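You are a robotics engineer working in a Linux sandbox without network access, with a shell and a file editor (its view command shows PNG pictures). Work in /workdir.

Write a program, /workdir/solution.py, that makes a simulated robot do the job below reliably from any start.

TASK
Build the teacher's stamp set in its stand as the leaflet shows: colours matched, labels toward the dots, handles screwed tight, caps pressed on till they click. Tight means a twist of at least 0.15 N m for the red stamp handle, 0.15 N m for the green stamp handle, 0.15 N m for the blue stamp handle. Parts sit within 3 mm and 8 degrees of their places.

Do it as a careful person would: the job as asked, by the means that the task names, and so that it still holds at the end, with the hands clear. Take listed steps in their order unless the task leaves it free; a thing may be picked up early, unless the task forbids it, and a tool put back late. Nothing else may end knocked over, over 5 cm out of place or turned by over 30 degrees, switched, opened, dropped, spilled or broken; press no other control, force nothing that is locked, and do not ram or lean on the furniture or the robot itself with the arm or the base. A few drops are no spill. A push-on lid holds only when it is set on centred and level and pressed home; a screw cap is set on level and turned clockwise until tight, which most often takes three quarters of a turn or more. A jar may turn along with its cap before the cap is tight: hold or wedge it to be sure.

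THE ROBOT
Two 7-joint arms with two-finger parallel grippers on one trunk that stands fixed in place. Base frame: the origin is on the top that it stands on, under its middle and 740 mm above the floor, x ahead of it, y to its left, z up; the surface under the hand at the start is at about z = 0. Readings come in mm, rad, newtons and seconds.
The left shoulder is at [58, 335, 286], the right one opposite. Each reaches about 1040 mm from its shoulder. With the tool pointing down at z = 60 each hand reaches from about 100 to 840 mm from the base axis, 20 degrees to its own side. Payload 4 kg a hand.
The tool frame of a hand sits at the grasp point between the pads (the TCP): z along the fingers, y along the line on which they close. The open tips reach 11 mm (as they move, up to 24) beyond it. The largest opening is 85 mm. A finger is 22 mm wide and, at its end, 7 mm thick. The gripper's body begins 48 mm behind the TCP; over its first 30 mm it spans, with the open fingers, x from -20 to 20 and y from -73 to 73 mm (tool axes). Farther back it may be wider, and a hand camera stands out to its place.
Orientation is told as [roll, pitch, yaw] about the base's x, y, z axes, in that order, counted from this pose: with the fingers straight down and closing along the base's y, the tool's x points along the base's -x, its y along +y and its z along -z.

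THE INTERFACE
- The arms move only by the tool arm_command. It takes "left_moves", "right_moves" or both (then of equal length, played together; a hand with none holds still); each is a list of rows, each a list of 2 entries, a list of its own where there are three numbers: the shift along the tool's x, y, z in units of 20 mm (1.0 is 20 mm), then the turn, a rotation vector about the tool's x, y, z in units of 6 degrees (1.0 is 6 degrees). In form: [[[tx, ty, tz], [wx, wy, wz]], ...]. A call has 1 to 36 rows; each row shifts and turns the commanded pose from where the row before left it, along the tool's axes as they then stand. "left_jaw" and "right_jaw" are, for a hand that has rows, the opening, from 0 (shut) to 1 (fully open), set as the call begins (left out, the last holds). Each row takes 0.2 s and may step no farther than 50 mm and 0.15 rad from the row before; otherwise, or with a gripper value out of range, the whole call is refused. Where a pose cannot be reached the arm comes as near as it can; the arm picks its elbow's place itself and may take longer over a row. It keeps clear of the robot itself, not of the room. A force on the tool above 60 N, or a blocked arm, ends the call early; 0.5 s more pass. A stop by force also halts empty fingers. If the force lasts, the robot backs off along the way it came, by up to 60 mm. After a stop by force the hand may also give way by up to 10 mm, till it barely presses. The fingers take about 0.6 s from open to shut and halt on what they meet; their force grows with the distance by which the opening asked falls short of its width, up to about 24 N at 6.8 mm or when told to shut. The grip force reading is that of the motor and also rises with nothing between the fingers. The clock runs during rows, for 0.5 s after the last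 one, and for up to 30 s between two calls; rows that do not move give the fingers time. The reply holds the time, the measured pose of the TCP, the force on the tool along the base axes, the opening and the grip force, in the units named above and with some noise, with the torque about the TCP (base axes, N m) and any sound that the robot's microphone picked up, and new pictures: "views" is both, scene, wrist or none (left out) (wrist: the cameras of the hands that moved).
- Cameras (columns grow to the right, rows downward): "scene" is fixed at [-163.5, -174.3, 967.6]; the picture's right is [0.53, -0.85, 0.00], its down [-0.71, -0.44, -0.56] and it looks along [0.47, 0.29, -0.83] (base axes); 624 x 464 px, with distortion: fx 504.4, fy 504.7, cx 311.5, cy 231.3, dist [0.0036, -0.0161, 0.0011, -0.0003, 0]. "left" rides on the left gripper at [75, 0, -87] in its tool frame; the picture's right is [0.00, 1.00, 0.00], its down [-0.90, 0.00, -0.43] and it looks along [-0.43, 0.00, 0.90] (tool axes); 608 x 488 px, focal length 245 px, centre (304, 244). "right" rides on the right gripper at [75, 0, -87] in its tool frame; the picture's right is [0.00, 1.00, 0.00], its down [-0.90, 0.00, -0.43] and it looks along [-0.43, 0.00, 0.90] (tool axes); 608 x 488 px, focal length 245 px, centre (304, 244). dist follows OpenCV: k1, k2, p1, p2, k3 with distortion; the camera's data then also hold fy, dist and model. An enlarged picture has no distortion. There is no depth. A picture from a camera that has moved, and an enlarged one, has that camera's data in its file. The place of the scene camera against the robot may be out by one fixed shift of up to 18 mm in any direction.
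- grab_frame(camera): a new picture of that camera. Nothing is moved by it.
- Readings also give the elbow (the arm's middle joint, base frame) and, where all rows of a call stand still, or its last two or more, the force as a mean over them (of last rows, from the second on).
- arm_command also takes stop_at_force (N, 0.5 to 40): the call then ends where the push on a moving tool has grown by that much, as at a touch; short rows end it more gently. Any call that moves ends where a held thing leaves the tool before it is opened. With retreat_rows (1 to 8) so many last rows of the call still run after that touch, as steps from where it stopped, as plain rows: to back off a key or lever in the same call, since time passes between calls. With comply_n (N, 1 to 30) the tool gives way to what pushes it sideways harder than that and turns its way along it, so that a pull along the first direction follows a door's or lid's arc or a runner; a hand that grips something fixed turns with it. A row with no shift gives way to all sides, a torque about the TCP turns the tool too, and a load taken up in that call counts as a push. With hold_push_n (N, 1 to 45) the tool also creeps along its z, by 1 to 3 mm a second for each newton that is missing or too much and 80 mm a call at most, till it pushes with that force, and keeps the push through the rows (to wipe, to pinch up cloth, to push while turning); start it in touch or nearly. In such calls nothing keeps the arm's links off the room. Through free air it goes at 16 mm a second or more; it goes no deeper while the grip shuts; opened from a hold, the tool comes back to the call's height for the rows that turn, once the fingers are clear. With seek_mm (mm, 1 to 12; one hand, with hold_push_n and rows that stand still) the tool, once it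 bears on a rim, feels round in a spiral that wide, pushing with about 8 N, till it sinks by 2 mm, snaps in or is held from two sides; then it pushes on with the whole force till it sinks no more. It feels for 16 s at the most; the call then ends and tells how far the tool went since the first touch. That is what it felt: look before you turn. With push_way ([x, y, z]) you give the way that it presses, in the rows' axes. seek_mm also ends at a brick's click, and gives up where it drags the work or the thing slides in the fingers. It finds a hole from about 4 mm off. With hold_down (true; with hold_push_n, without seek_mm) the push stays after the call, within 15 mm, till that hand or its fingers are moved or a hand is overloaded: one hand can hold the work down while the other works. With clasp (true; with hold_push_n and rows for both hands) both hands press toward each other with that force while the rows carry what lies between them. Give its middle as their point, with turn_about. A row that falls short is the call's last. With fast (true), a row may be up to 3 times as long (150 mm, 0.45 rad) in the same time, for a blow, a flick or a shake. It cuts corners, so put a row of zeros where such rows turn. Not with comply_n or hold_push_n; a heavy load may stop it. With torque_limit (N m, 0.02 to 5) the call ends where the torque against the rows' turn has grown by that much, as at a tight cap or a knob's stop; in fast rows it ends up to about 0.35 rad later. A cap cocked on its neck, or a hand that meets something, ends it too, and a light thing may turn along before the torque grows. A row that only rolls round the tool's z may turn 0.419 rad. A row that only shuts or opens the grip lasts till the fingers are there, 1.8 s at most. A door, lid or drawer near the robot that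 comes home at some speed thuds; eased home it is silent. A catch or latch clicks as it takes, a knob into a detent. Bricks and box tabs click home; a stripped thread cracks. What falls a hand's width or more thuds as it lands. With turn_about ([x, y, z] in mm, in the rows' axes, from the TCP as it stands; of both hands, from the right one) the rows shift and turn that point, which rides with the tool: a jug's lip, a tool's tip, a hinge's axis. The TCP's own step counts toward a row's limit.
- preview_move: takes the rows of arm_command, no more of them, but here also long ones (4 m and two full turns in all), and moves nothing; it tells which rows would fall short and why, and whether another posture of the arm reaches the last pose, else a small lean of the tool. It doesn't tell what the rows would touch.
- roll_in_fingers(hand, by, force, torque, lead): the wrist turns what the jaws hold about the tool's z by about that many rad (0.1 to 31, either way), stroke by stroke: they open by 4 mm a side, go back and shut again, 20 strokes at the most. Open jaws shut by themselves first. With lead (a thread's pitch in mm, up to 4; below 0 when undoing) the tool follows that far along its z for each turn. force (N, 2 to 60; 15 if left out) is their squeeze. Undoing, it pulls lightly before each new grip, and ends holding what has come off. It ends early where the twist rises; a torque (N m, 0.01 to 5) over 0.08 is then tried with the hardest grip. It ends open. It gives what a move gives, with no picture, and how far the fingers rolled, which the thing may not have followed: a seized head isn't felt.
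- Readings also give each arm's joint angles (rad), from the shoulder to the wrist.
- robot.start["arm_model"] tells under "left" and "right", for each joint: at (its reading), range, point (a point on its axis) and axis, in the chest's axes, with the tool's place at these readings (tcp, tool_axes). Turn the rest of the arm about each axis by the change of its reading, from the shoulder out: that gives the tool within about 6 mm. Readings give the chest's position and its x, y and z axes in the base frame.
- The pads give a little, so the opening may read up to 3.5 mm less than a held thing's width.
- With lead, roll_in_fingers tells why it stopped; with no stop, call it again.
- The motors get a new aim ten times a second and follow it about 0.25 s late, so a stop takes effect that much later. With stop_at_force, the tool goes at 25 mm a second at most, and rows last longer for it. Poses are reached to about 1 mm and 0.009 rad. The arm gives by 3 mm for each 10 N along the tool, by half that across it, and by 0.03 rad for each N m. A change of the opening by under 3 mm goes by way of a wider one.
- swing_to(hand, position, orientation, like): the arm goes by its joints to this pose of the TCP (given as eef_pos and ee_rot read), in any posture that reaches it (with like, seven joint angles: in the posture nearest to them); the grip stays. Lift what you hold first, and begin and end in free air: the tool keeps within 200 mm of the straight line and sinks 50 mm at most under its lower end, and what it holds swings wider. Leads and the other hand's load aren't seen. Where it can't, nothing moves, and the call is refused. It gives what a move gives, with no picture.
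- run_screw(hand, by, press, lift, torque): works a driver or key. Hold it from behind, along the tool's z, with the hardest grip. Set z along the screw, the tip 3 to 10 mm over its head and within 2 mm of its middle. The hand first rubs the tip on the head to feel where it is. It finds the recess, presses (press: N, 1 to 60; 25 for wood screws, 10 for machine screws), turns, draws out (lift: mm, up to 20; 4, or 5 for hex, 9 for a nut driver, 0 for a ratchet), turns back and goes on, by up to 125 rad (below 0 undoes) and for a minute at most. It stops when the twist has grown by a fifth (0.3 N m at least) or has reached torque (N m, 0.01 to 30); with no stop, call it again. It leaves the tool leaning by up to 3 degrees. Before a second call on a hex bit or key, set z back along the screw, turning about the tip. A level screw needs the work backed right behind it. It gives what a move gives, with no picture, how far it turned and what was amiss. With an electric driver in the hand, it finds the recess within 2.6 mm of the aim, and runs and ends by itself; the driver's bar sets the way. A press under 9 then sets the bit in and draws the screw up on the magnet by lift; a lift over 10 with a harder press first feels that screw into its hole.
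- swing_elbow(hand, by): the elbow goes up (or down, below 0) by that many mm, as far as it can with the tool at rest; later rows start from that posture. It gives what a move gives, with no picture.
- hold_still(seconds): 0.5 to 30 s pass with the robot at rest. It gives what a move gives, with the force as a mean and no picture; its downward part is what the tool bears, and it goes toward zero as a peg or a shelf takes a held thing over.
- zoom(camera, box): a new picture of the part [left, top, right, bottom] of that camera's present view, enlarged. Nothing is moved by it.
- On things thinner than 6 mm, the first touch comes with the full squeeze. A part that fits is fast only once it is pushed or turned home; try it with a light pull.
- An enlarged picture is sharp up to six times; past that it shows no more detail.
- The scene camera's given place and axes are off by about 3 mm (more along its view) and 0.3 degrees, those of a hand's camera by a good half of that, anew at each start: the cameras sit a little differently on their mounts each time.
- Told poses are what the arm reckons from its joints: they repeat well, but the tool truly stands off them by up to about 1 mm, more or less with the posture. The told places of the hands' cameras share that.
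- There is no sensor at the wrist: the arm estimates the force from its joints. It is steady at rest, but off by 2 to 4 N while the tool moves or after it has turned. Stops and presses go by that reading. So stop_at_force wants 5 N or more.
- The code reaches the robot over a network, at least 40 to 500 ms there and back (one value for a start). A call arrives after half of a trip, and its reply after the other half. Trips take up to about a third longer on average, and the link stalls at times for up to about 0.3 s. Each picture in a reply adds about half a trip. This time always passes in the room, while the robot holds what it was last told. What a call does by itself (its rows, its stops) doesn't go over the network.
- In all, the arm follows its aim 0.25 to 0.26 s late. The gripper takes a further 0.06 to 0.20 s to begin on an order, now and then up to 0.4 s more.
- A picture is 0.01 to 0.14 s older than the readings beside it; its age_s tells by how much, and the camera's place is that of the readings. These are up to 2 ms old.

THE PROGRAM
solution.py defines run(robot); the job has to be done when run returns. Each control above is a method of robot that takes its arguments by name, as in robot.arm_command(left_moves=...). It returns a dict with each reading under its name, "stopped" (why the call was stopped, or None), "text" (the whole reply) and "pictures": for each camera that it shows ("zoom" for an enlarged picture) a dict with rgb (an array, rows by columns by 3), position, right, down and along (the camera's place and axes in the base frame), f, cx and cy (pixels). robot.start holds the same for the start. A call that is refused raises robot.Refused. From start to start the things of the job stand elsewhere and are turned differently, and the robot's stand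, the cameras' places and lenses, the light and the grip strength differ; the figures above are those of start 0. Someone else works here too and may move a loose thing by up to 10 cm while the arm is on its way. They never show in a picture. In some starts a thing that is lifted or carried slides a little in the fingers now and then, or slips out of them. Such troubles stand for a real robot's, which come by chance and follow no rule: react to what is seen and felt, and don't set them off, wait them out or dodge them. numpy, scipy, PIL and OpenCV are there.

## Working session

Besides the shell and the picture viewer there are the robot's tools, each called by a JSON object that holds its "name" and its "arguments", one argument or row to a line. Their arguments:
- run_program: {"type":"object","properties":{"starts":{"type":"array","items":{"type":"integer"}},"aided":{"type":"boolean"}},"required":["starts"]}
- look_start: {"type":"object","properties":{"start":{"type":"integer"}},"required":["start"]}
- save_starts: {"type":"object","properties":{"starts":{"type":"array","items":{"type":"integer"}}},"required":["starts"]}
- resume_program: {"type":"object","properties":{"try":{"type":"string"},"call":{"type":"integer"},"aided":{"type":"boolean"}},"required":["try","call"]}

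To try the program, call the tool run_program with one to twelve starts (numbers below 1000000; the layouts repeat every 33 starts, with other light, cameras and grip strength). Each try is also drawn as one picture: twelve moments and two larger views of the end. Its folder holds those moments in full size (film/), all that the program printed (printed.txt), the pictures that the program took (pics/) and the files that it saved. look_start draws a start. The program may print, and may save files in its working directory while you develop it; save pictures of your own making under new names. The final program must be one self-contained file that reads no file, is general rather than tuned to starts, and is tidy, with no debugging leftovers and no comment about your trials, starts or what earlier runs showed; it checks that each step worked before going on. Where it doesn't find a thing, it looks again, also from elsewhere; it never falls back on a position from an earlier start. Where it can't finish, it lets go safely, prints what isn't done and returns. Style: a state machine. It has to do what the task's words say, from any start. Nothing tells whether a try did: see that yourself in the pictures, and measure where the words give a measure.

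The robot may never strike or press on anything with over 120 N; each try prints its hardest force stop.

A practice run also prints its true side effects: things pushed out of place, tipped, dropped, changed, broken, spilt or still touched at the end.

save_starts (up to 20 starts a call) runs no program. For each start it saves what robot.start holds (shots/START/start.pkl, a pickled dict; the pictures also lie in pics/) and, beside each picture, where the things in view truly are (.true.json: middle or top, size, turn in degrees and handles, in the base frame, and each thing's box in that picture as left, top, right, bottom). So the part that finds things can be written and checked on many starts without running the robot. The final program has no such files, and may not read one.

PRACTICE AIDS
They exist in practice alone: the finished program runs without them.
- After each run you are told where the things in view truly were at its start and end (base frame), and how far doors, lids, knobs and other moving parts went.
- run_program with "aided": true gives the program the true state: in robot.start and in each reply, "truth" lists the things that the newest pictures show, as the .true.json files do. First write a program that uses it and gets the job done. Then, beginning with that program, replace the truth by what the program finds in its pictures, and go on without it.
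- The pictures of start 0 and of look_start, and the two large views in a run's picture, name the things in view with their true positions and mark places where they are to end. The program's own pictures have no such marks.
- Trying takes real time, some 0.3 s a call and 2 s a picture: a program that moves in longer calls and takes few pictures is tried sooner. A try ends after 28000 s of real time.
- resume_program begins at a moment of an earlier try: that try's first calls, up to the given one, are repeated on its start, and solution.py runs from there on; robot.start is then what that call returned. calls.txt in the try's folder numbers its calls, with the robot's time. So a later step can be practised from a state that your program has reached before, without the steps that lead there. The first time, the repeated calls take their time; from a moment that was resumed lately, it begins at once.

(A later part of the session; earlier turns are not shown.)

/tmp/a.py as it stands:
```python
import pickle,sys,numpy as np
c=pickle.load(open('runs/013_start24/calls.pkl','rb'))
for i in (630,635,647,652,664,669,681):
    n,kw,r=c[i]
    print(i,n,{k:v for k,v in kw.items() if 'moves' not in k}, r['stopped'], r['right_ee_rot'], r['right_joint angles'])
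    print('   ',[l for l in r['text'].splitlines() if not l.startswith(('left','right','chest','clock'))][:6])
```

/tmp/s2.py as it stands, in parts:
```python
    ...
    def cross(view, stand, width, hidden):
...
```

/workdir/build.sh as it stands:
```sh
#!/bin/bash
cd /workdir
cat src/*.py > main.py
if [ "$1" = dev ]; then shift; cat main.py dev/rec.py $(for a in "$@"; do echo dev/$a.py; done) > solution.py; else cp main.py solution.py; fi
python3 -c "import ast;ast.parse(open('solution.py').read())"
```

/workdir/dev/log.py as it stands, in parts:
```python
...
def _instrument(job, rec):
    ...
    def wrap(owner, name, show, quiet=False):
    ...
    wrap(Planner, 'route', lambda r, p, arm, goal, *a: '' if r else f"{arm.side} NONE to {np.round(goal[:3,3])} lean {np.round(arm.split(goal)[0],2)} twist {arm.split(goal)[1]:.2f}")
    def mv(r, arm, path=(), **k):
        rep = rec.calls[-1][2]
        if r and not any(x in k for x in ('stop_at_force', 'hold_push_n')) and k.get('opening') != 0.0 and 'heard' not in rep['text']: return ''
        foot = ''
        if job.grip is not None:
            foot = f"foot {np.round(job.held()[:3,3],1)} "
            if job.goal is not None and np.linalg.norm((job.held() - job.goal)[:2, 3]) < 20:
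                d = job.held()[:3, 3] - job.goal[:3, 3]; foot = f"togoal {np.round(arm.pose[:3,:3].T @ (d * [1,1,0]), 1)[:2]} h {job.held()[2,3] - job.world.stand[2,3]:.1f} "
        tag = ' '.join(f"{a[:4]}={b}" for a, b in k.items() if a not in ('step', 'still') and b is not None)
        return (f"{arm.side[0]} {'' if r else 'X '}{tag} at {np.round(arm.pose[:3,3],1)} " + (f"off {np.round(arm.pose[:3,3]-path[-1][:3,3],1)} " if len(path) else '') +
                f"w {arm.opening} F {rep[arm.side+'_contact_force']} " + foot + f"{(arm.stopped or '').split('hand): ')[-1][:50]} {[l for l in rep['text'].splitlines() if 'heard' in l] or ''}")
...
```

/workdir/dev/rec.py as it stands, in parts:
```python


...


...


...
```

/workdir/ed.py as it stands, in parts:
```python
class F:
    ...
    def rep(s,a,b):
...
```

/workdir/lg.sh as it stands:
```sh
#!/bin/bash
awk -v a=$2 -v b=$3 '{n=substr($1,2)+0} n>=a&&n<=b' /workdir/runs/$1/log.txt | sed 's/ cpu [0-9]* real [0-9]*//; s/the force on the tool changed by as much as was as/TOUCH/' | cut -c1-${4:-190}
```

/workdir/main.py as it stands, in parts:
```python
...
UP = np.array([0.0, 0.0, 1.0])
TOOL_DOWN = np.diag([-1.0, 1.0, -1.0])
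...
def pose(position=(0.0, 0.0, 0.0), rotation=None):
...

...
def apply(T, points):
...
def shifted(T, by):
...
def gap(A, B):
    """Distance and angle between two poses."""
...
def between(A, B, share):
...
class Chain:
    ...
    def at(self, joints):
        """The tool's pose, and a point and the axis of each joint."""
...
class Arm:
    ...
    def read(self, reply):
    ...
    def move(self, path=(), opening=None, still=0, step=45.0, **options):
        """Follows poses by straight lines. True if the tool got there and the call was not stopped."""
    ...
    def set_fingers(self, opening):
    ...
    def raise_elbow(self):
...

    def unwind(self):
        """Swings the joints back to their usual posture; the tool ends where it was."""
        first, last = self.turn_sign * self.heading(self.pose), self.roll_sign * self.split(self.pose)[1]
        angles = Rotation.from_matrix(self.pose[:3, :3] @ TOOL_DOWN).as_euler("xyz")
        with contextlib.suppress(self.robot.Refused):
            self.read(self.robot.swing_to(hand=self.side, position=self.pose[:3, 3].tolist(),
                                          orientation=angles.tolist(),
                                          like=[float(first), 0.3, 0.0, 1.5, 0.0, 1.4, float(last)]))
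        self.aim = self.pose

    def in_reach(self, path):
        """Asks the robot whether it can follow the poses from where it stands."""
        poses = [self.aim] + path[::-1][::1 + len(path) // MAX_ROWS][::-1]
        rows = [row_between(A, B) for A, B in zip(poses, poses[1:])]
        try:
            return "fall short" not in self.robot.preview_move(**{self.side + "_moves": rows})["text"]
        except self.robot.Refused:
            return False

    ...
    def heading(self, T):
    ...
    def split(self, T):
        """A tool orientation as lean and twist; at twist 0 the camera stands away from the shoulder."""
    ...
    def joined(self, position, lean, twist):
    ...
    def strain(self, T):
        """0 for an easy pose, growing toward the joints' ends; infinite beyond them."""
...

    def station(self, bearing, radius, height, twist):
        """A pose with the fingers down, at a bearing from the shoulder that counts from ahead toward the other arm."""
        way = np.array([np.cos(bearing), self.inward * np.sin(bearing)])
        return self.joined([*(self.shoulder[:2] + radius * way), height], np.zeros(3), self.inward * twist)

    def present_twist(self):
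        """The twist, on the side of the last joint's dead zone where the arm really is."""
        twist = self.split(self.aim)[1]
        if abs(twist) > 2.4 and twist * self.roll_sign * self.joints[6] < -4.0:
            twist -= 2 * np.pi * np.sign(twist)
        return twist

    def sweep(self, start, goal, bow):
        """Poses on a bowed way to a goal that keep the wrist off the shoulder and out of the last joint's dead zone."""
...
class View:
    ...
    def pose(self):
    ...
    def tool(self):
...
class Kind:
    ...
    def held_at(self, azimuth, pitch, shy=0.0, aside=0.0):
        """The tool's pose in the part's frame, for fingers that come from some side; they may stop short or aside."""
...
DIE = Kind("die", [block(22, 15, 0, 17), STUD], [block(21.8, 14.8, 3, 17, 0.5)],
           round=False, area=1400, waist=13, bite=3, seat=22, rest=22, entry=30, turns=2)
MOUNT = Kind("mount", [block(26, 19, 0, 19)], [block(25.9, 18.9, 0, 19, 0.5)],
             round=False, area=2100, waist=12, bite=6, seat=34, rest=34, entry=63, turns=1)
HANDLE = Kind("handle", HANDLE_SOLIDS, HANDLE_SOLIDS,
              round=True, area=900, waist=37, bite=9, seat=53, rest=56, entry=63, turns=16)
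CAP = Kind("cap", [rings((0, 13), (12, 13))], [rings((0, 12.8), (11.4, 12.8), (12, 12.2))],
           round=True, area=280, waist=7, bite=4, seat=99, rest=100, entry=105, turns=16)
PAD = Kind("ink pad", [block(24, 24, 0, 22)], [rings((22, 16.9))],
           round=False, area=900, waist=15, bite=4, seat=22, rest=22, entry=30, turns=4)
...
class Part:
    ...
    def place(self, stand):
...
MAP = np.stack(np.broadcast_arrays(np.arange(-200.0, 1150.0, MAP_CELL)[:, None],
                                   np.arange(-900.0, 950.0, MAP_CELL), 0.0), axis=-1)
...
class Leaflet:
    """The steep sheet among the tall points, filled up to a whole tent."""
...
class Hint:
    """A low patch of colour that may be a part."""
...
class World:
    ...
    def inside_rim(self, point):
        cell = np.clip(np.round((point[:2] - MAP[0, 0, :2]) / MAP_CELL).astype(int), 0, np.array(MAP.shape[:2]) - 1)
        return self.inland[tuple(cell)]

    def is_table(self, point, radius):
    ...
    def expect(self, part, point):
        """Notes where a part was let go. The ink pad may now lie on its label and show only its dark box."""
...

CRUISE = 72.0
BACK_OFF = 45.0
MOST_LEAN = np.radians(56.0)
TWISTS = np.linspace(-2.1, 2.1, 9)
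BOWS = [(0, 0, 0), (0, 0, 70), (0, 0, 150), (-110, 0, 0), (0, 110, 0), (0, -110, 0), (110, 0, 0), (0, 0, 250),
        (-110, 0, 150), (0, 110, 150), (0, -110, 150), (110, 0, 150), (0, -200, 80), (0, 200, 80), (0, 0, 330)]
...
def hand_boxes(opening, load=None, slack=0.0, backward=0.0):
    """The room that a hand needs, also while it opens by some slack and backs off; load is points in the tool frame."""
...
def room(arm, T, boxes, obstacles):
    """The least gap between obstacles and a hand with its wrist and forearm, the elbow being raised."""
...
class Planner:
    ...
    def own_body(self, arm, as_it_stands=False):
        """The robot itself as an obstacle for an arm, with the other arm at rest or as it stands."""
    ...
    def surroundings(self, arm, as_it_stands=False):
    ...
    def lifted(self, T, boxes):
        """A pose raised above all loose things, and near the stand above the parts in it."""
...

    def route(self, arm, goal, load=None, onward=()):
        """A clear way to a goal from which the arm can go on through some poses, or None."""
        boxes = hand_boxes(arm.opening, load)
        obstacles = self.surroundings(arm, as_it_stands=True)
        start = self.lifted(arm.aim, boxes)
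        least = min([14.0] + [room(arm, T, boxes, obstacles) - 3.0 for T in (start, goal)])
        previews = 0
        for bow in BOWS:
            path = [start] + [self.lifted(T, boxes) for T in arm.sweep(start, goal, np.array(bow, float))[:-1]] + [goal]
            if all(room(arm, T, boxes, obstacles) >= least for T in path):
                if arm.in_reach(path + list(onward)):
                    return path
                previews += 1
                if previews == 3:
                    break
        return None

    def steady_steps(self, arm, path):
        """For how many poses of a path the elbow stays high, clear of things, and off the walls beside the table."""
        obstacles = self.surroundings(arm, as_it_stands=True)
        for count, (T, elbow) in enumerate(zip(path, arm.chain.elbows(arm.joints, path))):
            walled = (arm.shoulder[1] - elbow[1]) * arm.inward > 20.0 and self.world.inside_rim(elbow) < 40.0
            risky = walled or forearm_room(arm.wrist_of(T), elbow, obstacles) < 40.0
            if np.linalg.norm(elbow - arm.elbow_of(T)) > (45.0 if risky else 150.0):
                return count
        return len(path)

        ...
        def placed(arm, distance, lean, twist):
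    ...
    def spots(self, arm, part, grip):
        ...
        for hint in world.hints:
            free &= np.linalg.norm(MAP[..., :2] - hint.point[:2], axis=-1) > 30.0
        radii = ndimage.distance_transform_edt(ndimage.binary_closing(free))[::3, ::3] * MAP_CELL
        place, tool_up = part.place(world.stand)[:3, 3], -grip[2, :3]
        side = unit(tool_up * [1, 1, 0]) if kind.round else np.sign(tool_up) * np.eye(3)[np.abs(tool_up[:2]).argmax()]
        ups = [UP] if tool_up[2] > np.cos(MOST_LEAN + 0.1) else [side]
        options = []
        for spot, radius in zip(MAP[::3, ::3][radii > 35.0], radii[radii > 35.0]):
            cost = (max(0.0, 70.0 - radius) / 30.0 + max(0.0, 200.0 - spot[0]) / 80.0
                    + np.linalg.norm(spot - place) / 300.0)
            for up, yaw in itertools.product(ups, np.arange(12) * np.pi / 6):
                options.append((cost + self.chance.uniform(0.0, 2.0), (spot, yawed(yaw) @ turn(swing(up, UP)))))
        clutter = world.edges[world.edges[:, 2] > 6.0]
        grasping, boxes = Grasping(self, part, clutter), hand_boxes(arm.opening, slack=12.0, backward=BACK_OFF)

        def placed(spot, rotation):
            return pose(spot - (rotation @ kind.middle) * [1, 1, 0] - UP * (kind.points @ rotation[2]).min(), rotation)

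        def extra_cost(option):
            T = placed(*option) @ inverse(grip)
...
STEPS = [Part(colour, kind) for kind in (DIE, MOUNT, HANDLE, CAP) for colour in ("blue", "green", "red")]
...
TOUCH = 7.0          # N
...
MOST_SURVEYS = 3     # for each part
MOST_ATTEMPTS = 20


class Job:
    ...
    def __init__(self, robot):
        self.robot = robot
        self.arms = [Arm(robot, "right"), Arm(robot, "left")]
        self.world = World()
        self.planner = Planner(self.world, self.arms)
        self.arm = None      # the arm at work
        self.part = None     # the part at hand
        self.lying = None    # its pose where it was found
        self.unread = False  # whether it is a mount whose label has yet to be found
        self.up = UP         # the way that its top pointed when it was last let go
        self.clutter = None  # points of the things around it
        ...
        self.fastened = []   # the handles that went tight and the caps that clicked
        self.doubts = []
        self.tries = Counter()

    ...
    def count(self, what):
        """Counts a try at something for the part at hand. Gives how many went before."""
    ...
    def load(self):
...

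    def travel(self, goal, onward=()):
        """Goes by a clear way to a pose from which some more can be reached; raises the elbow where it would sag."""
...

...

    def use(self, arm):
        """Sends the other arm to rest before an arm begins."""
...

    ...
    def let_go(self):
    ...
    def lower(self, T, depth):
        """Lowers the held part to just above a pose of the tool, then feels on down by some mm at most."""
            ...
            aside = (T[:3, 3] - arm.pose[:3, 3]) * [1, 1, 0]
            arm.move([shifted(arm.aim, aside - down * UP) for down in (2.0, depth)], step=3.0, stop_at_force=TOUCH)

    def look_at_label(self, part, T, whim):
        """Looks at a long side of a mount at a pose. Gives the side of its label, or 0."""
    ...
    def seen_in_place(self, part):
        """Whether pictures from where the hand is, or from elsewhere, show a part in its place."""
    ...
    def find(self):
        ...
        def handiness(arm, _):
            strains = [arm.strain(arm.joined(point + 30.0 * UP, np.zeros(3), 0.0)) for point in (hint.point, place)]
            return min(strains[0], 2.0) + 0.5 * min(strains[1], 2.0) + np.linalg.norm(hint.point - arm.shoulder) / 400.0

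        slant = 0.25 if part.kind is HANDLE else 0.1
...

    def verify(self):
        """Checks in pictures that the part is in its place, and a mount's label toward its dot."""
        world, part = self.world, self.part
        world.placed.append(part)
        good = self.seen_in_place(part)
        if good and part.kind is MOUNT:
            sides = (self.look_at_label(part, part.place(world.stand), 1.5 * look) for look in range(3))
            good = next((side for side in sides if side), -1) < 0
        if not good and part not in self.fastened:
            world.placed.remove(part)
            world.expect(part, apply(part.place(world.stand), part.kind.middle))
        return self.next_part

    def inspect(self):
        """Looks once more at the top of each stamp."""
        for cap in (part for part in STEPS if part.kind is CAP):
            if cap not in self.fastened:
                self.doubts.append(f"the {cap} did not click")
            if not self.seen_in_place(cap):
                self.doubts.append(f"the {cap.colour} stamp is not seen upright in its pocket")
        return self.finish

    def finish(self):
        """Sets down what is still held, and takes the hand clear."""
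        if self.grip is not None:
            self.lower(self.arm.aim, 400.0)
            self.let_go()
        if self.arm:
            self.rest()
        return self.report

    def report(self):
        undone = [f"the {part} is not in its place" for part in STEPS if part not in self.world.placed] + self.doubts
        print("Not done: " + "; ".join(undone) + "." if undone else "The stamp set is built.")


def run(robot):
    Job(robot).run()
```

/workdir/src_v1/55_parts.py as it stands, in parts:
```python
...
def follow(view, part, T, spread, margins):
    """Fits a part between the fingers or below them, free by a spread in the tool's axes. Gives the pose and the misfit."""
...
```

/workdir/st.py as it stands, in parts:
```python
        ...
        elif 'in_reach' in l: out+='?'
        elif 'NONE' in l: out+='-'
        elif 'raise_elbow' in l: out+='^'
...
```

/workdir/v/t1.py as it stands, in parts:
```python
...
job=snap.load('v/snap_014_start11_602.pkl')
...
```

View /workdir/v/a.png

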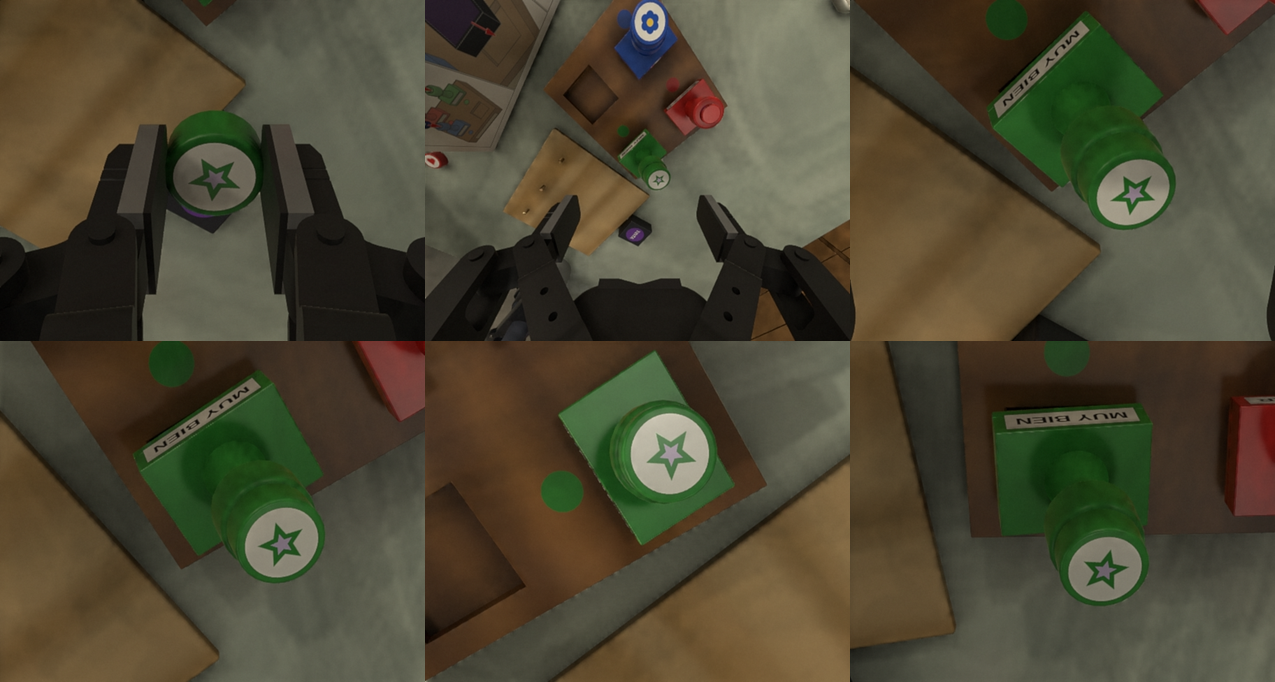

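```bash
cd /workdir; python3 - <<'E'
import pickle,numpy as np
c=pickle.load(open('runs/020_start155/calls.pkl','rb'))
for i in range(640,648):
    n,k,r=c[i]; print(i,n,{a:(len(b) if isinstance(b,list) else b) for a,b in k.items()}, r.get('right_eef_pos'), r.get('right_contact_force'), (r.get('stopped') or '')[:300])
    if i in(642,643): print(r['text'][:900])
for i in (639,648):
    for t in c[i][2]['truth']:
        if 'green' in t['name']: print(i,t['name'],t['centre'],t.get('yaw'),t.get('tilt'))
import glob,re
# all cap set-ins in 013,015,020: stop heights with snap
for f in sorted(glob.glob('runs/0[12][350]_start*/log.txt')):
    L=open(f).read().split('\n'); on=False; out=[]
    for l in L:
        if re.search(r'\] SET_IN \w+ cap',l): on=True; out.append('|')
        elif re.search(r'\] (VERIFY|CARRY|FIND)',l): on=False
        elif on and 'togoal' in l and ('TOUCH' in l or 'force on the tool' in l or 'hold=' in l):
            out.append(('s' if 'stop=' in l else 'h')+re.search(r' h ([\d.]+)',l).group(1)+('*' if 'snap' in l else ''))
    print(f[5:-8],' '.join(out))
E
```

```text
640 arm_command {'right_moves': 1} [361.4, 24.3, 199.5] [-0.1, 0.5, -0.9] 
641 arm_command {'stop_at_force': 7.0, 'right_moves': 2} [360.7, 23.8, 137.1] [0.5, 0.5, -0.1] 
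642 arm_command {'stop_at_force': 7.0, 'right_moves': 6} [361.2, 25.2, 132.0] [0.5, -0.7, -0.4] stopped in row 5 (right hand): the force on the tool changed by as much as was asked; the commanded pose now lies on the row's line, as far along as the tool got
clock: 1499.1
left_eef_pos: [444.8, 261.9, 380.6]
left_ee_rot: [0.002, 0.005, -1.743]
left_contact_force: [3.1, -0.9, -2.3]
left_moment: [0.09, 0.55, 0.19]
left_opening: 85.3
left_grasp_force: 0.0
left_joint angles: [0.414, 0.18, 0.298, 1.428, -0.047, 1.541, -1.517]
left_elbow: [133.0, 303.9, 699.1]
right_eef_pos: [361.2, 25.2, 132.0]
right_ee_rot: [0.0, 0.002, -2.47]
right_contact_force: [0.5, -0.7, -0.4]
right_moment: [-0.21, -0.3, -0.14]
right_opening: 25.6
right_grasp_force: 21.8
right_joint angles: [0.979, 0.56, 0.171, 1.709, -0.117, 0.883, -0.087]
right_elbow: [190.0, -147.0, 642.0]
right joints allow a turn about the tool's z of: [3.84, -4.189]
chest position: [0.1, 0.0, 285.8]
chest axes: [[1.0, 0.0, 0.0], [0.0, 1.0, 0.0], [0.0, 0.0, 1.0]]
heard: snap
stopped in row 5 (right hand): the force on the tool changed by as much as was asked; the commanded pose now lies on the row's lin
643 arm_command {'hold_push_n': 6.0, 'right_moves': 5} [362.1, 25.9, 131.7] [1.0, -2.0, 4.5] 
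clock: 1501.1
left_eef_pos: [444.8, 261.9, 380.6]
left_ee_rot: [0.002, 0.005, -1.743]
left_contact_force: [3.4, -0.8, -2.3]
left_mean force: [3.32, -0.93, -2.27]
left_moment: [0.05, 0.52, 0.19]
left_opening: 85.3
left_grasp_force: 0.0
left_joint angles: [0.414, 0.18, 0.298, 1.428, -0.047, 1.541, -1.517]
left_elbow: [133.0, 303.9, 699.1]
right_eef_pos: [362.1, 25.9, 131.7]
right_ee_rot: [-0.002, 0.005, -2.47]
right_contact_force: [1.0, -2.0, 4.5]
right_mean force: [0.62, -2.16, 5.16]
right_moment: [-0.08, -0.27, -0.12]
right_opening: 25.6
right_grasp_force: 21.6
right_joint angles: [0.977, 0.56, 0.171, 1.71, -0.117, 0.876, -0.087]
right_elbow: [190.0, -147.0, 642.0]
right joints allow a turn about the tool's z of: [3.84, -4.189]
chest position: [0.1, 0.0, 285.8]
chest axes: [[1.0, 0.0, 0.0001], [0.0, 1.0, 0.0], [-0.0001, 0.0, 1.0]]
644 arm_command {'right_moves': 4, 'right_jaw': 0.4188235294117647} [362.1, 26.0, 131.7] [-0.7, -0.1, -0.4] 
645 preview_move {'right_moves': 3} None None 
646 arm_command {'right_moves': 4} [360.9, 25.5, 174.1] [-0.4, -1.1, -0.7] 
647 arm_command {'right_moves': 4, 'right_jaw': 1.0} [360.9, 25.5, 173.8] [-1.2, -0.7, -0.1] 
639 green stamp die [362.0, 23.0, 43.0] -9.0 0
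639 green stamp mount [361.0, 23.0, 43.0] 172.0 0
639 green stamp handle [362.0, 23.0, 79.0] 80.0 0
639 green picture cap [332.0, 2.0, 179.0] -22.0 0
648 green stamp die [362.0, 20.0, 47.0] -8.0 13
648 green stamp mount [362.0, 20.0, 48.0] 172.0 13
648 green stamp handle [366.0, 13.0, 83.0] 79.0 13
648 green picture cap [368.0, 8.0, 108.0] -21.0 13
010_start0 
010_start4 
013_start13 | s100.6* h100.2 | s101.3 h101.1 h100.2* | s101.3 h101.1 h99.9*
013_start16 | s100.3* h100.1 | s102.4 h102.2 h101.1* | s101.4* h101.0
013_start2 | s100.6* h100.2 | s101.1 h100.9 h99.9* | s105.7 h105.5 s105.6 h105.5 s105.7 h105.4 s105.6 h105.4 s105.8 h105.6 s105.2* h105.2 s108.0 h107.8 | s108.7
013_start22 | s100.3* h100.0 | s100.7* h100.5 | s102.0 h101.8 h100.6*
013_start24 | s101.2 h101.0 h99.9* | s102.2 h102.0 h101.1* | s100.7* h100.6
013_start26 | s99.9* h99.7 | s101.4 h101.2 h100.3* | s101.4* h101.0
013_start3 | s101.0* h100.5 | s101.3* h100.9 | s104.1* h100.2
013_start30 | s101.2 h101.0 h100.0* | s101.3 h101.0 h99.9* | s100.6* h100.1
013_start31 | s100.2* h99.8 | s100.1* h100.0 | s100.5* h100.1
013_start5 | s99.9* h99.6 | s100.8 h100.6 h99.5* | s100.3* h100.0
013_start6 | s101.2 h101.0 h99.9* | s102.1 h101.6 h100.1* | s100.8* h100.4
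013_start9 | s100.0* h99.7 | s100.8* h100.2 | s102.1 h101.8 h100.8*
015_start103 | s100.8 h100.6 h99.5* | s101.2 h101.0 h99.6* | s100.9 h100.7 h99.8*
015_start106 | s100.2* h99.9 | s101.2 h101.0 h99.8* | s100.4* h100.1
015_start107 
015_start109 | s101.0 h100.9 h95.3* | s101.9 h101.7 h98.1* | s100.5* h100.1
015_start110 
015_start111 | s101.5 h101.3 h100.2* | s100.7* h100.3 | s101.4 h101.2 h100.4*
015_start114 | s99.9* h99.7 | s100.5* h100.1 | s101.8 h101.5 h100.5*
015_start116 | s100.6* h100.3 | s100.8* h100.5 | s101.1 h101.0 h99.8*
015_start117 | s100.4* h100.3 | s102.2 h101.3 h96.6* | s100.9* h100.8
015_start118 | s101.6 h101.5 h100.1* | s101.3 h101.1 h100.2* | s100.6* h100.2
015_start120 | s100.6* h100.3 | s102.1 h101.8 h100.8* | s102.0 h101.7 h100.5*
015_start99 | s101.0 h100.6 h99.7* | s100.9* h100.5 | s100.8* h100.3
020_start134 | s101.6 h101.5 h100.6* | s101.9 h101.7 h100.4* | s104.3* h100.4
020_start143 | s101.1 h100.9 h99.9* | s100.6* h100.1 | s100.6* h100.2
020_start146 | s99.5* h98.9 | s100.0* h99.8 | s100.3* h100.1
020_start152 | s101.3 h101.0 h99.3* | s99.8* h99.3 | s100.4* h100.1
020_start155 | s101.8 h101.6 h97.6* | s105.2* h104.9 | s101.4 h101.2 h99.9*
020_start157 | s101.4* h100.4 | s100.9* h100.5 | s102.3 h102.2 h100.8*
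020_start158 | s100.8 h100.6 h98.3* | s101.2 h101.0 h100.0* | s100.4* h100.1
020_start159 | s101.3 h99.8* | s101.6 h101.3 h100.6* | s101.9 h101.7 h100.8*
020_start160 | s101.1 h100.9 h99.9* | s101.0 h100.6 h99.5* | s99.9* h99.6
020_start161 
020_start164 | s100.4* h99.9 | s100.1* h99.7 | s101.3 h101.1 h100.2*
020_start173 | s100.4* h100.1
```

```bash
cd /workdir; cat v/s155.txt v/s173.txt; cat > v/e1.py <<'E'
import sys; sys.path.insert(0,'.')
from ed import F
with F('20_arm.py') as f:
    f.between('    def unwind(self):','    def in_reach(self','''    def unwind(self, T):
        """Swings the joints into their usual posture for a pose of the tool."""
        first, last = self.turn_sign * self.heading(T), self.roll_sign * self.split(T)[1]
        angles = Rotation.from_matrix(T[:3, :3] @ TOOL_DOWN).as_euler("xyz")
        with contextlib.suppress(self.robot.Refused):
            self.read(self.robot.swing_to(hand=self.side, position=T[:3, 3].tolist(), orientation=angles.tolist(),
                                          like=[float(first), 0.3, 0.0, 1.5, 0.0, 1.4, float(last)]))
        self.aim = self.pose

''')
    f.between('    def station(self','    def present_twist','''    def strain_above(self, point):
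        return self.strain(self.joined(point + 30.0 * UP, np.zeros(3), 0.0))

    def station(self, bearing, radius, height, twist, lean=0.0):
        """A pose that may lean outward, at a bearing from the shoulder that counts from ahead toward the other arm."""
        way = np.array([np.cos(bearing), self.inward * np.sin(bearing), 0.0])
        position = self.shoulder * [1, 1, 0] + radius * way + height * UP
        return self.joined(position, lean * np.cross(way, UP), self.inward * twist)

''')
with F('60_world.py') as f:
    f.rep('''        return self.inland[tuple(cell)]
''','''        return self.inland[tuple(cell)] - np.linalg.norm((point - MAP[tuple(cell)])[:2])
''')
with F('70_plan.py') as f:
    f.rep('CRUISE = 72.0\n','CRUISE = 72.0\nFREE_AIR = 430.0\n')
    f.between('    def route(self','    def steady_steps','''    def bowed(self, arm, goal, bow, boxes):
        start = self.lifted(arm.aim, boxes)
        return [start] + [self.lifted(T, boxes) for T in arm.sweep(start, goal, np.array(bow, float))[:-1]] + [goal]

    def route(self, arm, goal, load=None, onward=()):
        """A clear way to a goal from which the arm can go on through some poses, or None."""
        boxes, obstacles = hand_boxes(arm.opening, load), self.surroundings(arm, as_it_stands=True)
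        least = min([14.0] + [room(arm, T, boxes, obstacles) - 3.0 for T in (self.lifted(arm.aim, boxes), goal)])
        paths = (self.bowed(arm, goal, bow, boxes) for bow in BOWS)
        clear = (path for path in paths if all(room(arm, T, boxes, obstacles) >= least for T in path))
        return next((path for path in itertools.islice(clear, 3) if arm.in_reach(path + list(onward))), None)

    def escape(self, arm, load):
        """The roomiest way that an arm can take up into the free air, with any lean and twist; or None."""
        boxes, things, body = hand_boxes(arm.opening, load), self.world.obstacles(), self.own_body(arm, True)
        options = []
        for bow in 10 * BOWS:
            bearing, radius, twist, lean = self.chance.uniform((0.0, 330.0, -2.0, 0.0), (0.8, 520.0, 2.0, 0.9))
            path = self.bowed(arm, arm.station(bearing, radius, FREE_AIR, twist, lean), bow, boxes)
            gaps = np.array([[room(arm, T, boxes, obstacles) for obstacles in (things, body)] for T in path])
            if gaps[:, 0].min() >= min(4.0, gaps[0, 0] - 3.0):
                options.append((np.square(np.maximum(20.0 - gaps, 0.0)).sum() + len(path), path))
        return next((path for _, path in sorted(options, key=lambda option: option[0])[:60] if arm.in_reach(path)), None)

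''')
    f.rep('''            cost = (max(0.0, 70.0 - radius) / 30.0 + max(0.0, 200.0 - spot[0]) / 80.0
                    + np.linalg.norm(spot - place) / 300.0)
''','''            cost = (max(0.0, 70.0 - radius) / 30.0 + max(0.0, 200.0 - spot[0]) / 80.0
                    + np.linalg.norm(spot - place) / 300.0
                    + min([3.0] + [each.strain_above(spot) + each.strain_above(place) for each in self.arms]))
''')
with F('80_job.py') as f:
    f.rep('MOST_ATTEMPTS = 20\n','MOST_RESEATS = 4\nMOST_ATTEMPTS = 20\n')
    f.rep('''        self.doubts = []
''','''        self.barred = 0      # how often in a row no way was found
        self.doubts = []
''')
    f.between('    def travel(self','    def use(self','''    def follow(self, path, onward=()):
        """Goes along a way, if there is one, and raises the elbow where it would sag. True if the hand got there."""
        arm = self.arm
        while path:
            steady = max(self.planner.steady_steps(arm, path + list(onward)), 2)
            if not arm.move(path[:steady], still=1):
                return False
            if steady < len(path) + len(onward):
                arm.raise_elbow()
            path = path[steady:]
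        return path is not None

    def travel(self, goal, onward=()):
        """Goes by a clear way to a pose from which some more can be reached. A cornered arm starts again from rest."""
        path = self.planner.route(self.arm, goal, self.load(), onward)
        self.barred = 0 if path else self.barred + 1
        if self.barred == (1 if self.arm.wound > 1.2 else 4):
            self.rest()
            path = self.planner.route(self.arm, goal, self.load(), onward)
        return self.follow(path, onward)

    def rest(self):
        """Takes the arm to rest in its usual posture; where no plain way leads there, through the free air above."""
        arm, planner, goal = self.arm, self.planner, self.planner.rests[self.arm]
        for _ in range(3):
            free = self.follow(planner.route(arm, goal, self.load())) or self.follow(planner.escape(arm, self.load()))
            if free and arm.wound > 1.0:
                arm.unwind(goal)
            if gap(arm.pose, goal)[0] < 10.0:
                break

''')
    f.rep('''            arm.move([shifted(arm.aim, aside - down * UP) for down in (2.0, depth)], step=3.0, stop_at_force=TOUCH)
''','''            path = [shifted(arm.aim, aside - down * UP) for down in (2.0, depth)]
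            arm.move(path, step=min(depth / 14.0, 3.0), stop_at_force=TOUCH)
''')
    f.rep('''            strains = [arm.strain(arm.joined(point + 30.0 * UP, np.zeros(3), 0.0)) for point in (hint.point, place)]
            return min(strains[0], 2.0) + 0.5 * min(strains[1], 2.0) + np.linalg.norm(hint.point - arm.shoulder) / 400.0
''','''            return (min(arm.strain_above(hint.point), 2.0) + 0.5 * min(arm.strain_above(place), 2.0)
                    + np.linalg.norm(hint.point - arm.shoulder) / 400.0)
''')
    f.between('    def verify(self','    def finish(self','''    def verify(self):
        """Checks in pictures that the part is in its place, and a mount's label toward its dot."""
        world, part = self.world, self.part
        if part not in world.placed:
            world.placed.append(part)
        good = self.seen_in_place(part)
        if good and part.kind is MOUNT:
            sides = (self.look_at_label(part, part.place(world.stand), 1.5 * look) for look in range(3))
            good = next((side for side in sides if side), -1) < 0
        if not good and part in self.fastened:
            return self.reseat
        if not good:
            world.placed.remove(part)
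            world.expect(part, apply(part.place(world.stand), part.kind.middle))
        return self.next_part

    def reseat(self):
        """Centres a stamp that leans in its pocket between the fingers, across or along it, and lowers it home."""
        before = self.count("reseat")
        if before >= MOST_RESEATS:
            return self.next_part
        knob = Part(self.part.colour, HANDLE).place(self.world.stand)
        poses = [knob @ HANDLE.held_at((before + more) * np.pi / 2, 0.0, 4.0) for more in (0, 2)]
        arm, T = min(itertools.product(self.arms, poses), key=lambda option: option[0].strain(option[1]))
        self.use(arm)
        arm.set_fingers(72.0)
        if self.travel(self.planner.lifted(shifted(T, 50.0 * UP), hand_boxes(72.0)), [T]):
            if arm.move([T], stop_at_force=TOUCH):
                for opening in (58.0, 44.0, 30.0, 0.0):
                    arm.set_fingers(opening)
                self.lower(shifted(T, 4.0 * UP), 18.0)
                arm.move(still=5, hold_push_n=9.0, seek_mm=3.0)
            self.let_go()
        return self.verify

    def inspect(self):
        """Looks once more at the top of each stamp."""
        caps = [part for part in STEPS if part.kind is CAP]
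        askew = [cap for cap in caps if not self.seen_in_place(cap)]
        for self.part in askew:
            if self.tries[self.part, "reseat"] < MOST_RESEATS:
                return self.verify if self.count("inspect") == 0 else self.reseat
        self.doubts += [f"the {cap} did not click" for cap in caps if cap not in self.fastened]
        self.doubts += [f"the {cap.colour} stamp is not seen upright in its pocket" for cap in askew]
        return self.finish

''')
E
python3 v/e1.py; sed -i 's/wrap(Arm, .unwind., lambda r, arm:/wrap(Arm, "unwind", lambda r, arm, T:/' dev/log.py; python3 - <<'E'
s=open('/workdir/dev/log.py').read()
s=s.replace("    def mv(r, arm","    wrap(Planner, 'escape', lambda r, p, arm, load: f\"{arm.side} \" + (f\"{len(r)} to {np.round(r[-1][:3,3])} lean {np.round(arm.split(r[-1])[0],2)} twist {arm.split(r[-1])[1]:.2f}\" if r else 'NONE'))\n    def mv(r, arm",1)
open('/workdir/dev/log.py','w').write(s)
s=open('/workdir/st.py').read()
s=s.replace("        elif 'NONE' in l","        elif ' escape ' in l: out+='E'\n        elif 'NONE' in l")
open('/workdir/st.py','w').write(s)
E
./build.sh dev log; awk 'length>120' main.py
```

```text
        return next((path for _, path in sorted(options, key=lambda option: option[0])[:60] if arm.in_reach(path)), None)
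```

```bash
cd /workdir; python3 - <<'E'
import sys; sys.path.insert(0,'.')
from ed import F
with F('70_plan.py') as f:
    f.rep('''        return next((path for _, path in sorted(options, key=lambda option: option[0])[:60] if arm.in_reach(path)), None)
''','''        options.sort(key=lambda option: option[0])
        return next((path for _, path in options[:60] if arm.in_reach(path)), None)
''')
with F('80_job.py') as f:
    f.rep('''return self.verify if self.count("inspect") == 0 else self.reseat''','return self.reseat')
E
cat > mkresume.py <<'E'
"""mkresume.py SNAPFILE [cap_extra] : writes dev/resume.py that restores the job's state for resume_program"""
import sys,pickle,base64,zlib
s=pickle.load(open(sys.argv[1],'rb')); calls=pickle.load(open(s['d']+'/calls.pkl','rb')); s['start']=calls[0][2]
s['clock']=[r['clock'] for n,k,r in calls[:s['i']+1] if 'clock' in r][-1]
blob=base64.b64encode(zlib.compress(pickle.dumps(s))).decode()
extra=float(sys.argv[2]) if len(sys.argv)>2 else 400
open('dev/resume.py','w').write(f'''

import base64, zlib
SNAP = pickle.loads(zlib.decompress(base64.b64decode("{blob}")))
TIME_CAP = SNAP['clock'] + {extra}
FIRST = [SNAP['state']]
_Job = Job
def Job(rec):
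    s = SNAP; st = dict(s['start']); st['pictures'] = {{k: dict(v, rgb=np.full((488, 608, 3), 100, np.uint8)) for k, v in st['pictures'].items()}}
    rec.start = st; job = _Job(rec); K = {{k.name: k for k in (DIE, MOUNT, HANDLE, CAP, PAD)}}; P = lambda t: Part(t[0], K[t[1]])
    job.world.__dict__.update(s['world']); job.world.leaflet = Leaflet(job.world.edges[job.world.edges[:, 2] > 40]); job.world.placed = [P(t) for t in s['placed']]
    job.world.hints = [Hint(c, p, a, K.get(k), v) for c, p, a, k, v in s['hints']]
    for a in job.arms:
        d = dict(s['arms'][a.side]); a.camera.fix = d.pop('fix'); a.camera.tables = d.pop('tables'); a.__dict__.update(d); job.planner.rests[a] = s['rests'][a.side]
        if a.side == s['arm']: job.arm = a
    job.part = P(s['part']); job.lying, job.clutter, job.grip, job.goal = s['lying'], s['clutter'], s['grip'], s['goal']
    job.fastened = [p for p in job.world.placed + [job.part] * (s['state'] == 'verify') if p.kind in (HANDLE, CAP)]; job.tries['survey'] = 1
    return job
def HOOK(job, state):
    return getattr(job, FIRST.pop()) if FIRST else None
''')
print(s['d'],s['i'],s['state'],s['part'],s['clock'])
E
sleep 200; cat v/s155.txt v/s173.txt; sed -n 1,6p runs/020_start161/calls.txt; sed -n 372,380p runs/020_start161/calls.txt | cut -c1-200; python3 mkresume.py v/snap_020_start161_376.pkl 500
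```

```text
v/snap_020_start155_646.pkl verify green cap
v/snap_020_start155_661.pkl find red cap
v/snap_020_start155_725.pkl find ink pad
v/snap_020_start173_521.pkl pick red handle
v/snap_020_start173_558.pkl find blue cap
v/snap_020_start173_622.pkl carry green cap
1 1.0 s arm_command
2 1.8 s arm_command
3 1.9 s preview_move
4 7.5 s arm_command
5 7.6 s preview_move
6 13.9 s arm_command
372 614.2 s arm_command
373 615.9 s arm_command
374 617.5 s arm_command
375 617.6 s preview_move
376 619.0 s arm_command
377 624.0 s preview_move
378 624.1 s preview_move
379 624.2 s preview_move
380 624.5 s preview_move
runs/020_start161 376 find ('blue', 'handle') 619.0
```

```bash
cd /workdir; ./build.sh dev log resume; head -c 600 runs/020_start161/printed.txt; ls runs | tail -15
```

```text
Not done: the blue handle is not in its place; the green handle is not in its place; the red handle is not in its place; the blue cap is not in its place; the green cap is not in its place; the red cap is not in its place; the ink pad is not in its place.
019_start41
019_start44
019_start8
020_start134
020_start143
020_start146
020_start152
020_start155
020_start157
020_start158
020_start159
020_start160
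020_start161
020_start164
020_start173
```

{"name": "resume_program", "arguments": {
  "try": "020_start161",
  "call": 376,
  "aided": true
}}

```text
start 161: the program ran to its end; ended at 1130 s after 141 calls; force stops 0; side effects: none; picture: runs/021_start161/film.png
truly, at the start (base frame, mm): stamp stand middle [230.0, 185.0, 15.0], turned -90.0 degrees; red stamp die middle [108.0, -197.0, 21.0], turned -102.0 degrees; red stamp mount middle [238.0, -1.0, 10.0], turned -92.0 degrees; green stamp die middle [317.0, 49.0, 21.0], turned 10.0 degrees; green stamp mount middle [6.0, -111.0, 10.0], turned 119.0 degrees; blue stamp die middle [267.0, -116.0, 25.0], turned 26.0 degrees; blue stamp mount middle [133.0, 35.0, 10.0], turned 93.0 degrees; small ink pad middle [167.0, 311.0, 19.0], turned 177.0 degrees; red stamp handle middle [358.0, 183.0, 26.0], turned -125.0 degrees; red picture cap middle [360.0, 243.0, 6.0], turned -43.0 degrees; green stamp handle middle [196.0, 477.0, 34.0], turned -159.0 degrees; green picture cap middle [237.0, 571.0, 6.0], turned -37.0 degrees; blue stamp handle middle [467.0, 411.0, 26.0], turned -169.0 degrees; blue picture cap middle [320.0, 576.0, 6.0], turned -131.0 degrees; stamp set leaflet middle [499.0, 149.0, 133.0], turned -91.0 degrees; die tray middle [255.0, -115.0, 6.0], turned 0.0 degrees
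truly, at the end (base frame, mm): stamp stand middle [228.0, 177.0, 15.0], turned -93.0 degrees; red stamp die middle [282.0, 217.0, 43.0], turned -92.0 degrees; red stamp mount middle [282.0, 216.0, 43.0], turned -92.0 degrees; green stamp mount middle [278.0, 133.0, 43.0], turned -92.0 degrees; blue stamp mount middle [199.0, 221.0, 43.0], turned -92.0 degrees; small ink pad middle [167.0, 311.0, 19.0], turned 177.0 degrees; red stamp handle middle [282.0, 217.0, 79.0], turned -150.0 degrees; red picture cap middle [360.0, 243.0, 6.0], turned -43.0 degrees; green stamp handle middle [278.0, 133.0, 79.0], turned 21.0 degrees; green picture cap middle [237.0, 571.0, 6.0], turned -37.0 degrees; blue stamp handle middle [198.0, 221.0, 79.0], turned -157.0 degrees; blue picture cap middle [320.0, 576.0, 6.0], turned -131.0 degrees; blue printed t-shirt middle [315.0, -337.0, 37.0], its own corners (two of the hem, then the upper outer ends) [[235.0, -345.0, 6.0], [308.0, -328.0, 5.0], [361.0, -437.0, 5.0], [259.0, -267.0, 5.0]], the middle of its top edge [407.0, -361.0, 6.0], 20% lying open; shirt tub middle [320.0, -350.0, 45.0], turned -90.0 degrees; copier power switch middle [758.0, 460.0, 185.0], turned to 50.0 degrees (shut 0.0, open 50.0); handle board middle [250.0, 400.0, 10.0], turned -90.0 degrees
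truly, parts that move: copier power switch turns from 0 (shut) to 50 (open) degrees: 50 at the start, 50 to 50 on the way, 50 at the end
Not done: the red handle is not in its place; the blue cap is not in its place; the green cap is not in its place; the red cap is not in its place; the ink pad is not in its place.
```

```bash
cd /workdir; python3 st.py runs/021_start161; ./lg.sh 021_start161 0 20 200; grep -n "VERIFY red" -A12 runs/021_start161/log.txt | cut -c1-200; python3 mkresume.py v/snap_020_start155_646.pkl 700;  ./build.sh dev log resume
```

```text
== runs/021_start161

 blue handle @0: <SURVEY>-?EPgcISv
 green handle @40: fPgDfPgcISv
 red handle @104: f^PgcIS<FINISH><REPORT>
[0 619s] SURVEY blue handle left
[0 619s]    best_hint [ 520. -156.   32.] [] handle v0
[0 619s]    route left NONE to [413. 495. 380.] lean [ 0. -0.  0.] twist 1.57
[1 619s]    in_reach left NO goal [393.  91. 430.] left hand would fall short: row 8, 11 (row 8: joint 4 at its end (1 is at the shoulder); short by 37.0 mm and 0.122 rad; another posture of the arm r
[2 619s]    escape left 22 to [331.  70. 430.] lean [-0.38 -0.39  0.  ] twist -0.79
[13 653s]    identify blue handle (520.5,-156.2,-0.1 y-0.4 t0.7) q 0.98 ERR [ 0.5  1.1 -0.1] true y82.0 t0 
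[13 653s]    settled (520.5,-156.0,-0.1 y-0.2 t0.0) ERR [ 0.5  1.  -0.1] true y82.0 t0
[13 653s] PICK blue handle right
[13 653s]    grasp 0.0 right az 105 pitch 0 w 29 slack 14.0
[17 660s]    retrace (520.9,-157.2,1.3 y-0.7 t0.0) moved [ 1.3 -0.1 -1.4] 0.5d q 0.97 ERR [ 0.9 -0.2  1.3] true y82.0 t0
[19 664s]    move r stop=7.0 at [ 520.9 -156.5   52.1] off [-0.   0.7 -0.3] w 43.2 F [-0.4, -0.9, -0.2]  
[20 665s]    move r open=0.0 at [ 520.8 -156.5   52.3] w 28.8 F [0.5, -1.0, -0.8]  
runs/020_start155 646 verify ('green', 'cap') 1505.8
```

{"name": "resume_program", "arguments": {
  "try": "020_start155",
  "call": 646,
  "aided": true
}}

```text
start 155: the program ran to its end; ended at 1854 s after 178 calls; force stops 0; side effects: none; picture: runs/022_start155/film.png
truly, at the start (base frame, mm): stamp stand middle [413.0, 69.0, 15.0], turned 170.0 degrees; red stamp die middle [579.0, 138.0, 21.0], turned -167.0 degrees; red stamp mount middle [606.0, -126.0, 10.0], turned -5.0 degrees; green stamp die middle [781.0, -106.0, 21.0], turned -8.0 degrees; green stamp mount middle [725.0, -33.0, 14.0], turned 3.0 degrees; blue stamp die middle [757.0, 132.0, 25.0], turned -134.0 degrees; blue stamp mount middle [571.0, 36.0, 10.0], turned 146.0 degrees; small ink pad middle [222.0, -78.0, 11.0], turned -176.0 degrees; red stamp handle middle [519.0, -104.0, 26.0], turned -56.0 degrees; red picture cap middle [136.0, 264.0, 6.0], turned -51.0 degrees; green stamp handle middle [336.0, -100.0, 26.0], turned 70.0 degrees; green picture cap middle [271.0, 91.0, 14.0], turned 54.0 degrees; blue stamp handle middle [108.0, 107.0, 34.0], turned 78.0 degrees; blue picture cap middle [271.0, 155.0, 10.0], turned -40.0 degrees; stamp set leaflet middle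 [416.0, 295.0, 133.0], turned 1.0 degrees; handle board middle [200.0, 50.0, 10.0], turned 0.0 degrees
truly, at the end (base frame, mm): stamp stand middle [411.0, 68.0, 15.0], turned 171.0 degrees; red stamp mount middle [443.0, 10.0, 43.0], turned 170.0 degrees; green stamp mount middle [361.0, 23.0, 43.0], turned 172.0 degrees; blue stamp mount middle [457.0, 93.0, 43.0], turned 171.0 degrees; small ink pad middle [377.0, 114.0, 33.0], turned -99.0 degrees; red stamp handle middle [444.0, 10.0, 79.0], turned -152.0 degrees; red picture cap middle [444.0, 10.0, 105.0], turned -51.0 degrees; green stamp handle middle [361.0, 23.0, 79.0], turned 81.0 degrees; green picture cap middle [361.0, 23.0, 105.0], turned -21.0 degrees; blue stamp handle middle [458.0, 93.0, 79.0], turned 70.0 degrees; blue picture cap middle [458.0, 93.0, 105.0], turned -50.0 degrees; stamp set leaflet middle [416.0, 295.0, 133.0], turned 1.0 degrees
The stamp set is built.
```

```bash
cd /workdir; tail -1 runs/021_start161/log.txt; tail -1 runs/022_start155/log.txt; python3 st.py runs/022_start155; ./lg.sh 022_start155 0 34 190;  grep -n "escape\|unwind" runs/022_start155/log.txt | cut -c1-200
```

```text
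[141 1130s] END real 1568
[178 1854s] END real 629
== runs/022_start155

 green cap @0: <SURVEY><RESEAT>~v
 red cap @32: fPgD^^^fPgcDfP^gcIK!v
 ink pad @130: fPgcI~rv
  @164: <INSPECT><FINISH><REPORT>
[0 1506s] SURVEY green cap right
[2 1508s]    fit_stand (411.0,68.1,0.6 y170.7 t0.0) q 1.00 ERR [-0.   0.1  0.6] true y171.0 t0
[3 1508s]    trace green cap (361.0,26.0,99.5 y170.1 t0.0) moved [ 1.4 -2.   0. ] 0.6d q 0.09 ERR [-7.  18.  -2.5] true y-21.0 t13
[6 1513s]    fit_stand (410.9,68.0,0.2 y170.6 t0.0) q 0.96 ERR [-0.1 -0.   0.2] true y171.0 t0
[7 1513s]    trace green cap (362.5,22.7,99.2 y168.0 t0.0) moved [ 1.6  0.6 -0. ] 2.6d q 0.13 ERR [-5.5 14.7 -2.8] true y-21.0 t13
[10 1519s]    fit_stand (411.2,67.8,0.6 y170.6 t0.0) q 1.00 ERR [ 0.2 -0.2  0.6] true y171.0 t0
[11 1519s]    trace green cap (361.1,25.8,99.6 y170.8 t0.0) moved [ 2.4 -0.6 -0. ] 0.2d q 0.12 ERR [-6.9 17.8 -2.4] true y-21.0 t13
[14 1523s]    fit_stand (411.1,67.7,0.3 y170.6 t0.0) q 0.99 ERR [ 0.1 -0.3  0.3] true y171.0 t0
[15 1523s]    trace green cap (360.1,24.6,99.3 y168.6 t0.0) moved [ 1.6 -0.6  0. ] 2.0d q 0.15 ERR [-7.9 16.6 -2.7] true y-21.0 t13
[15 1523s] RESEAT green cap right
[19 1535s]    move r stop=7.0 at [360.4  23.  109.5] off [-0.8 -0.3  0.4] w 72.4 F [-0.2, 0.7, 1.0]  
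[23 1543s]    move r open=0.0 at [360.6  23.3 110. ] w 28.8 F [0.1, 0.7, 1.2]  
[24 1544s]    move r stop=7.0 at [361.3  23.9 114. ] off [0.1 0.6 0.9] w 28.8 F [-0.7, -1.5, -1.5]  
[25 1546s]    move r X stop=7.0 at [361.   23.1 110. ] off [-0.1  0.5 14.9] w 28.8 F [1.1, 1.4, 1.2] TOUCH 
[26 1564s]    move r hold=9.0 seek=3.0 at [361.3  23.9 109.3] w 28.8 F [-2.5, -2.9, 8.2]  
[29 1569s] VERIFY green cap right
[31 1571s]    fit_stand (410.9,67.8,0.3 y170.6 t0.0) q 1.00 ERR [-0.1 -0.2  0.3] true y171.0 t0
[32 1571s]    trace green cap (360.7,23.1,99.8 y171.3 t0.0) moved [-0.3  0.2 -0.5] 0.6d q 0.90 ERR [-0.3  0.1  0.8] true y-21.0 t0
[32 1571s] NEXT_PART green cap right
[32 1571s] FIND red cap right
[32 1571s]    best_hint [137. 263.  11.] [ 82. 182.  50.] None v0
```

```bash
cd /workdir; cat > dev/wind.py <<'E'


CASES = [[1.37, 0.54, 1.01, 1.86, 2.62, -1.04, -2.98], [1.94, 0.53, 0.53, 2.01, 2.73, -0.7, -3.0],
         [3.0, -0.16, -2.9, 1.92, -0.56, 1.25, -1.25], [1.11, 0.58, 0.53, 1.61, 2.82, -1.05, -2.75]]
def HOOK(job, state):
    if state == job.calibrate:
        out = open('wind.txt', 'w', buffering=1)
        arm = job.arms[0]; job.use(arm)
        for q in CASES:
            T = arm.chain.at(np.array(q))[0]
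            try:
                arm.read(job.robot.swing_to(hand='right', position=T[:3, 3].tolist(), orientation=Rotation.from_matrix(T[:3, :3] @ TOOL_DOWN).as_euler('xyz').tolist(), like=q))
            except job.robot.Refused as e:
                print('refused', str(e)[:150], file=out); continue
            arm.aim = arm.pose
            print('at', np.round(arm.pose[:3, 3]), np.round(arm.joints, 2), arm.stopped, len(job.robot.calls), file=out)
            job.rest()
            print('  ->', np.round(arm.pose[:3, 3]), np.round(arm.joints, 2), arm.stopped, len(job.robot.calls), file=out)
        STEPS.clear()
        return job.report
E
./build.sh dev log wind
```

```text
(no output)
```

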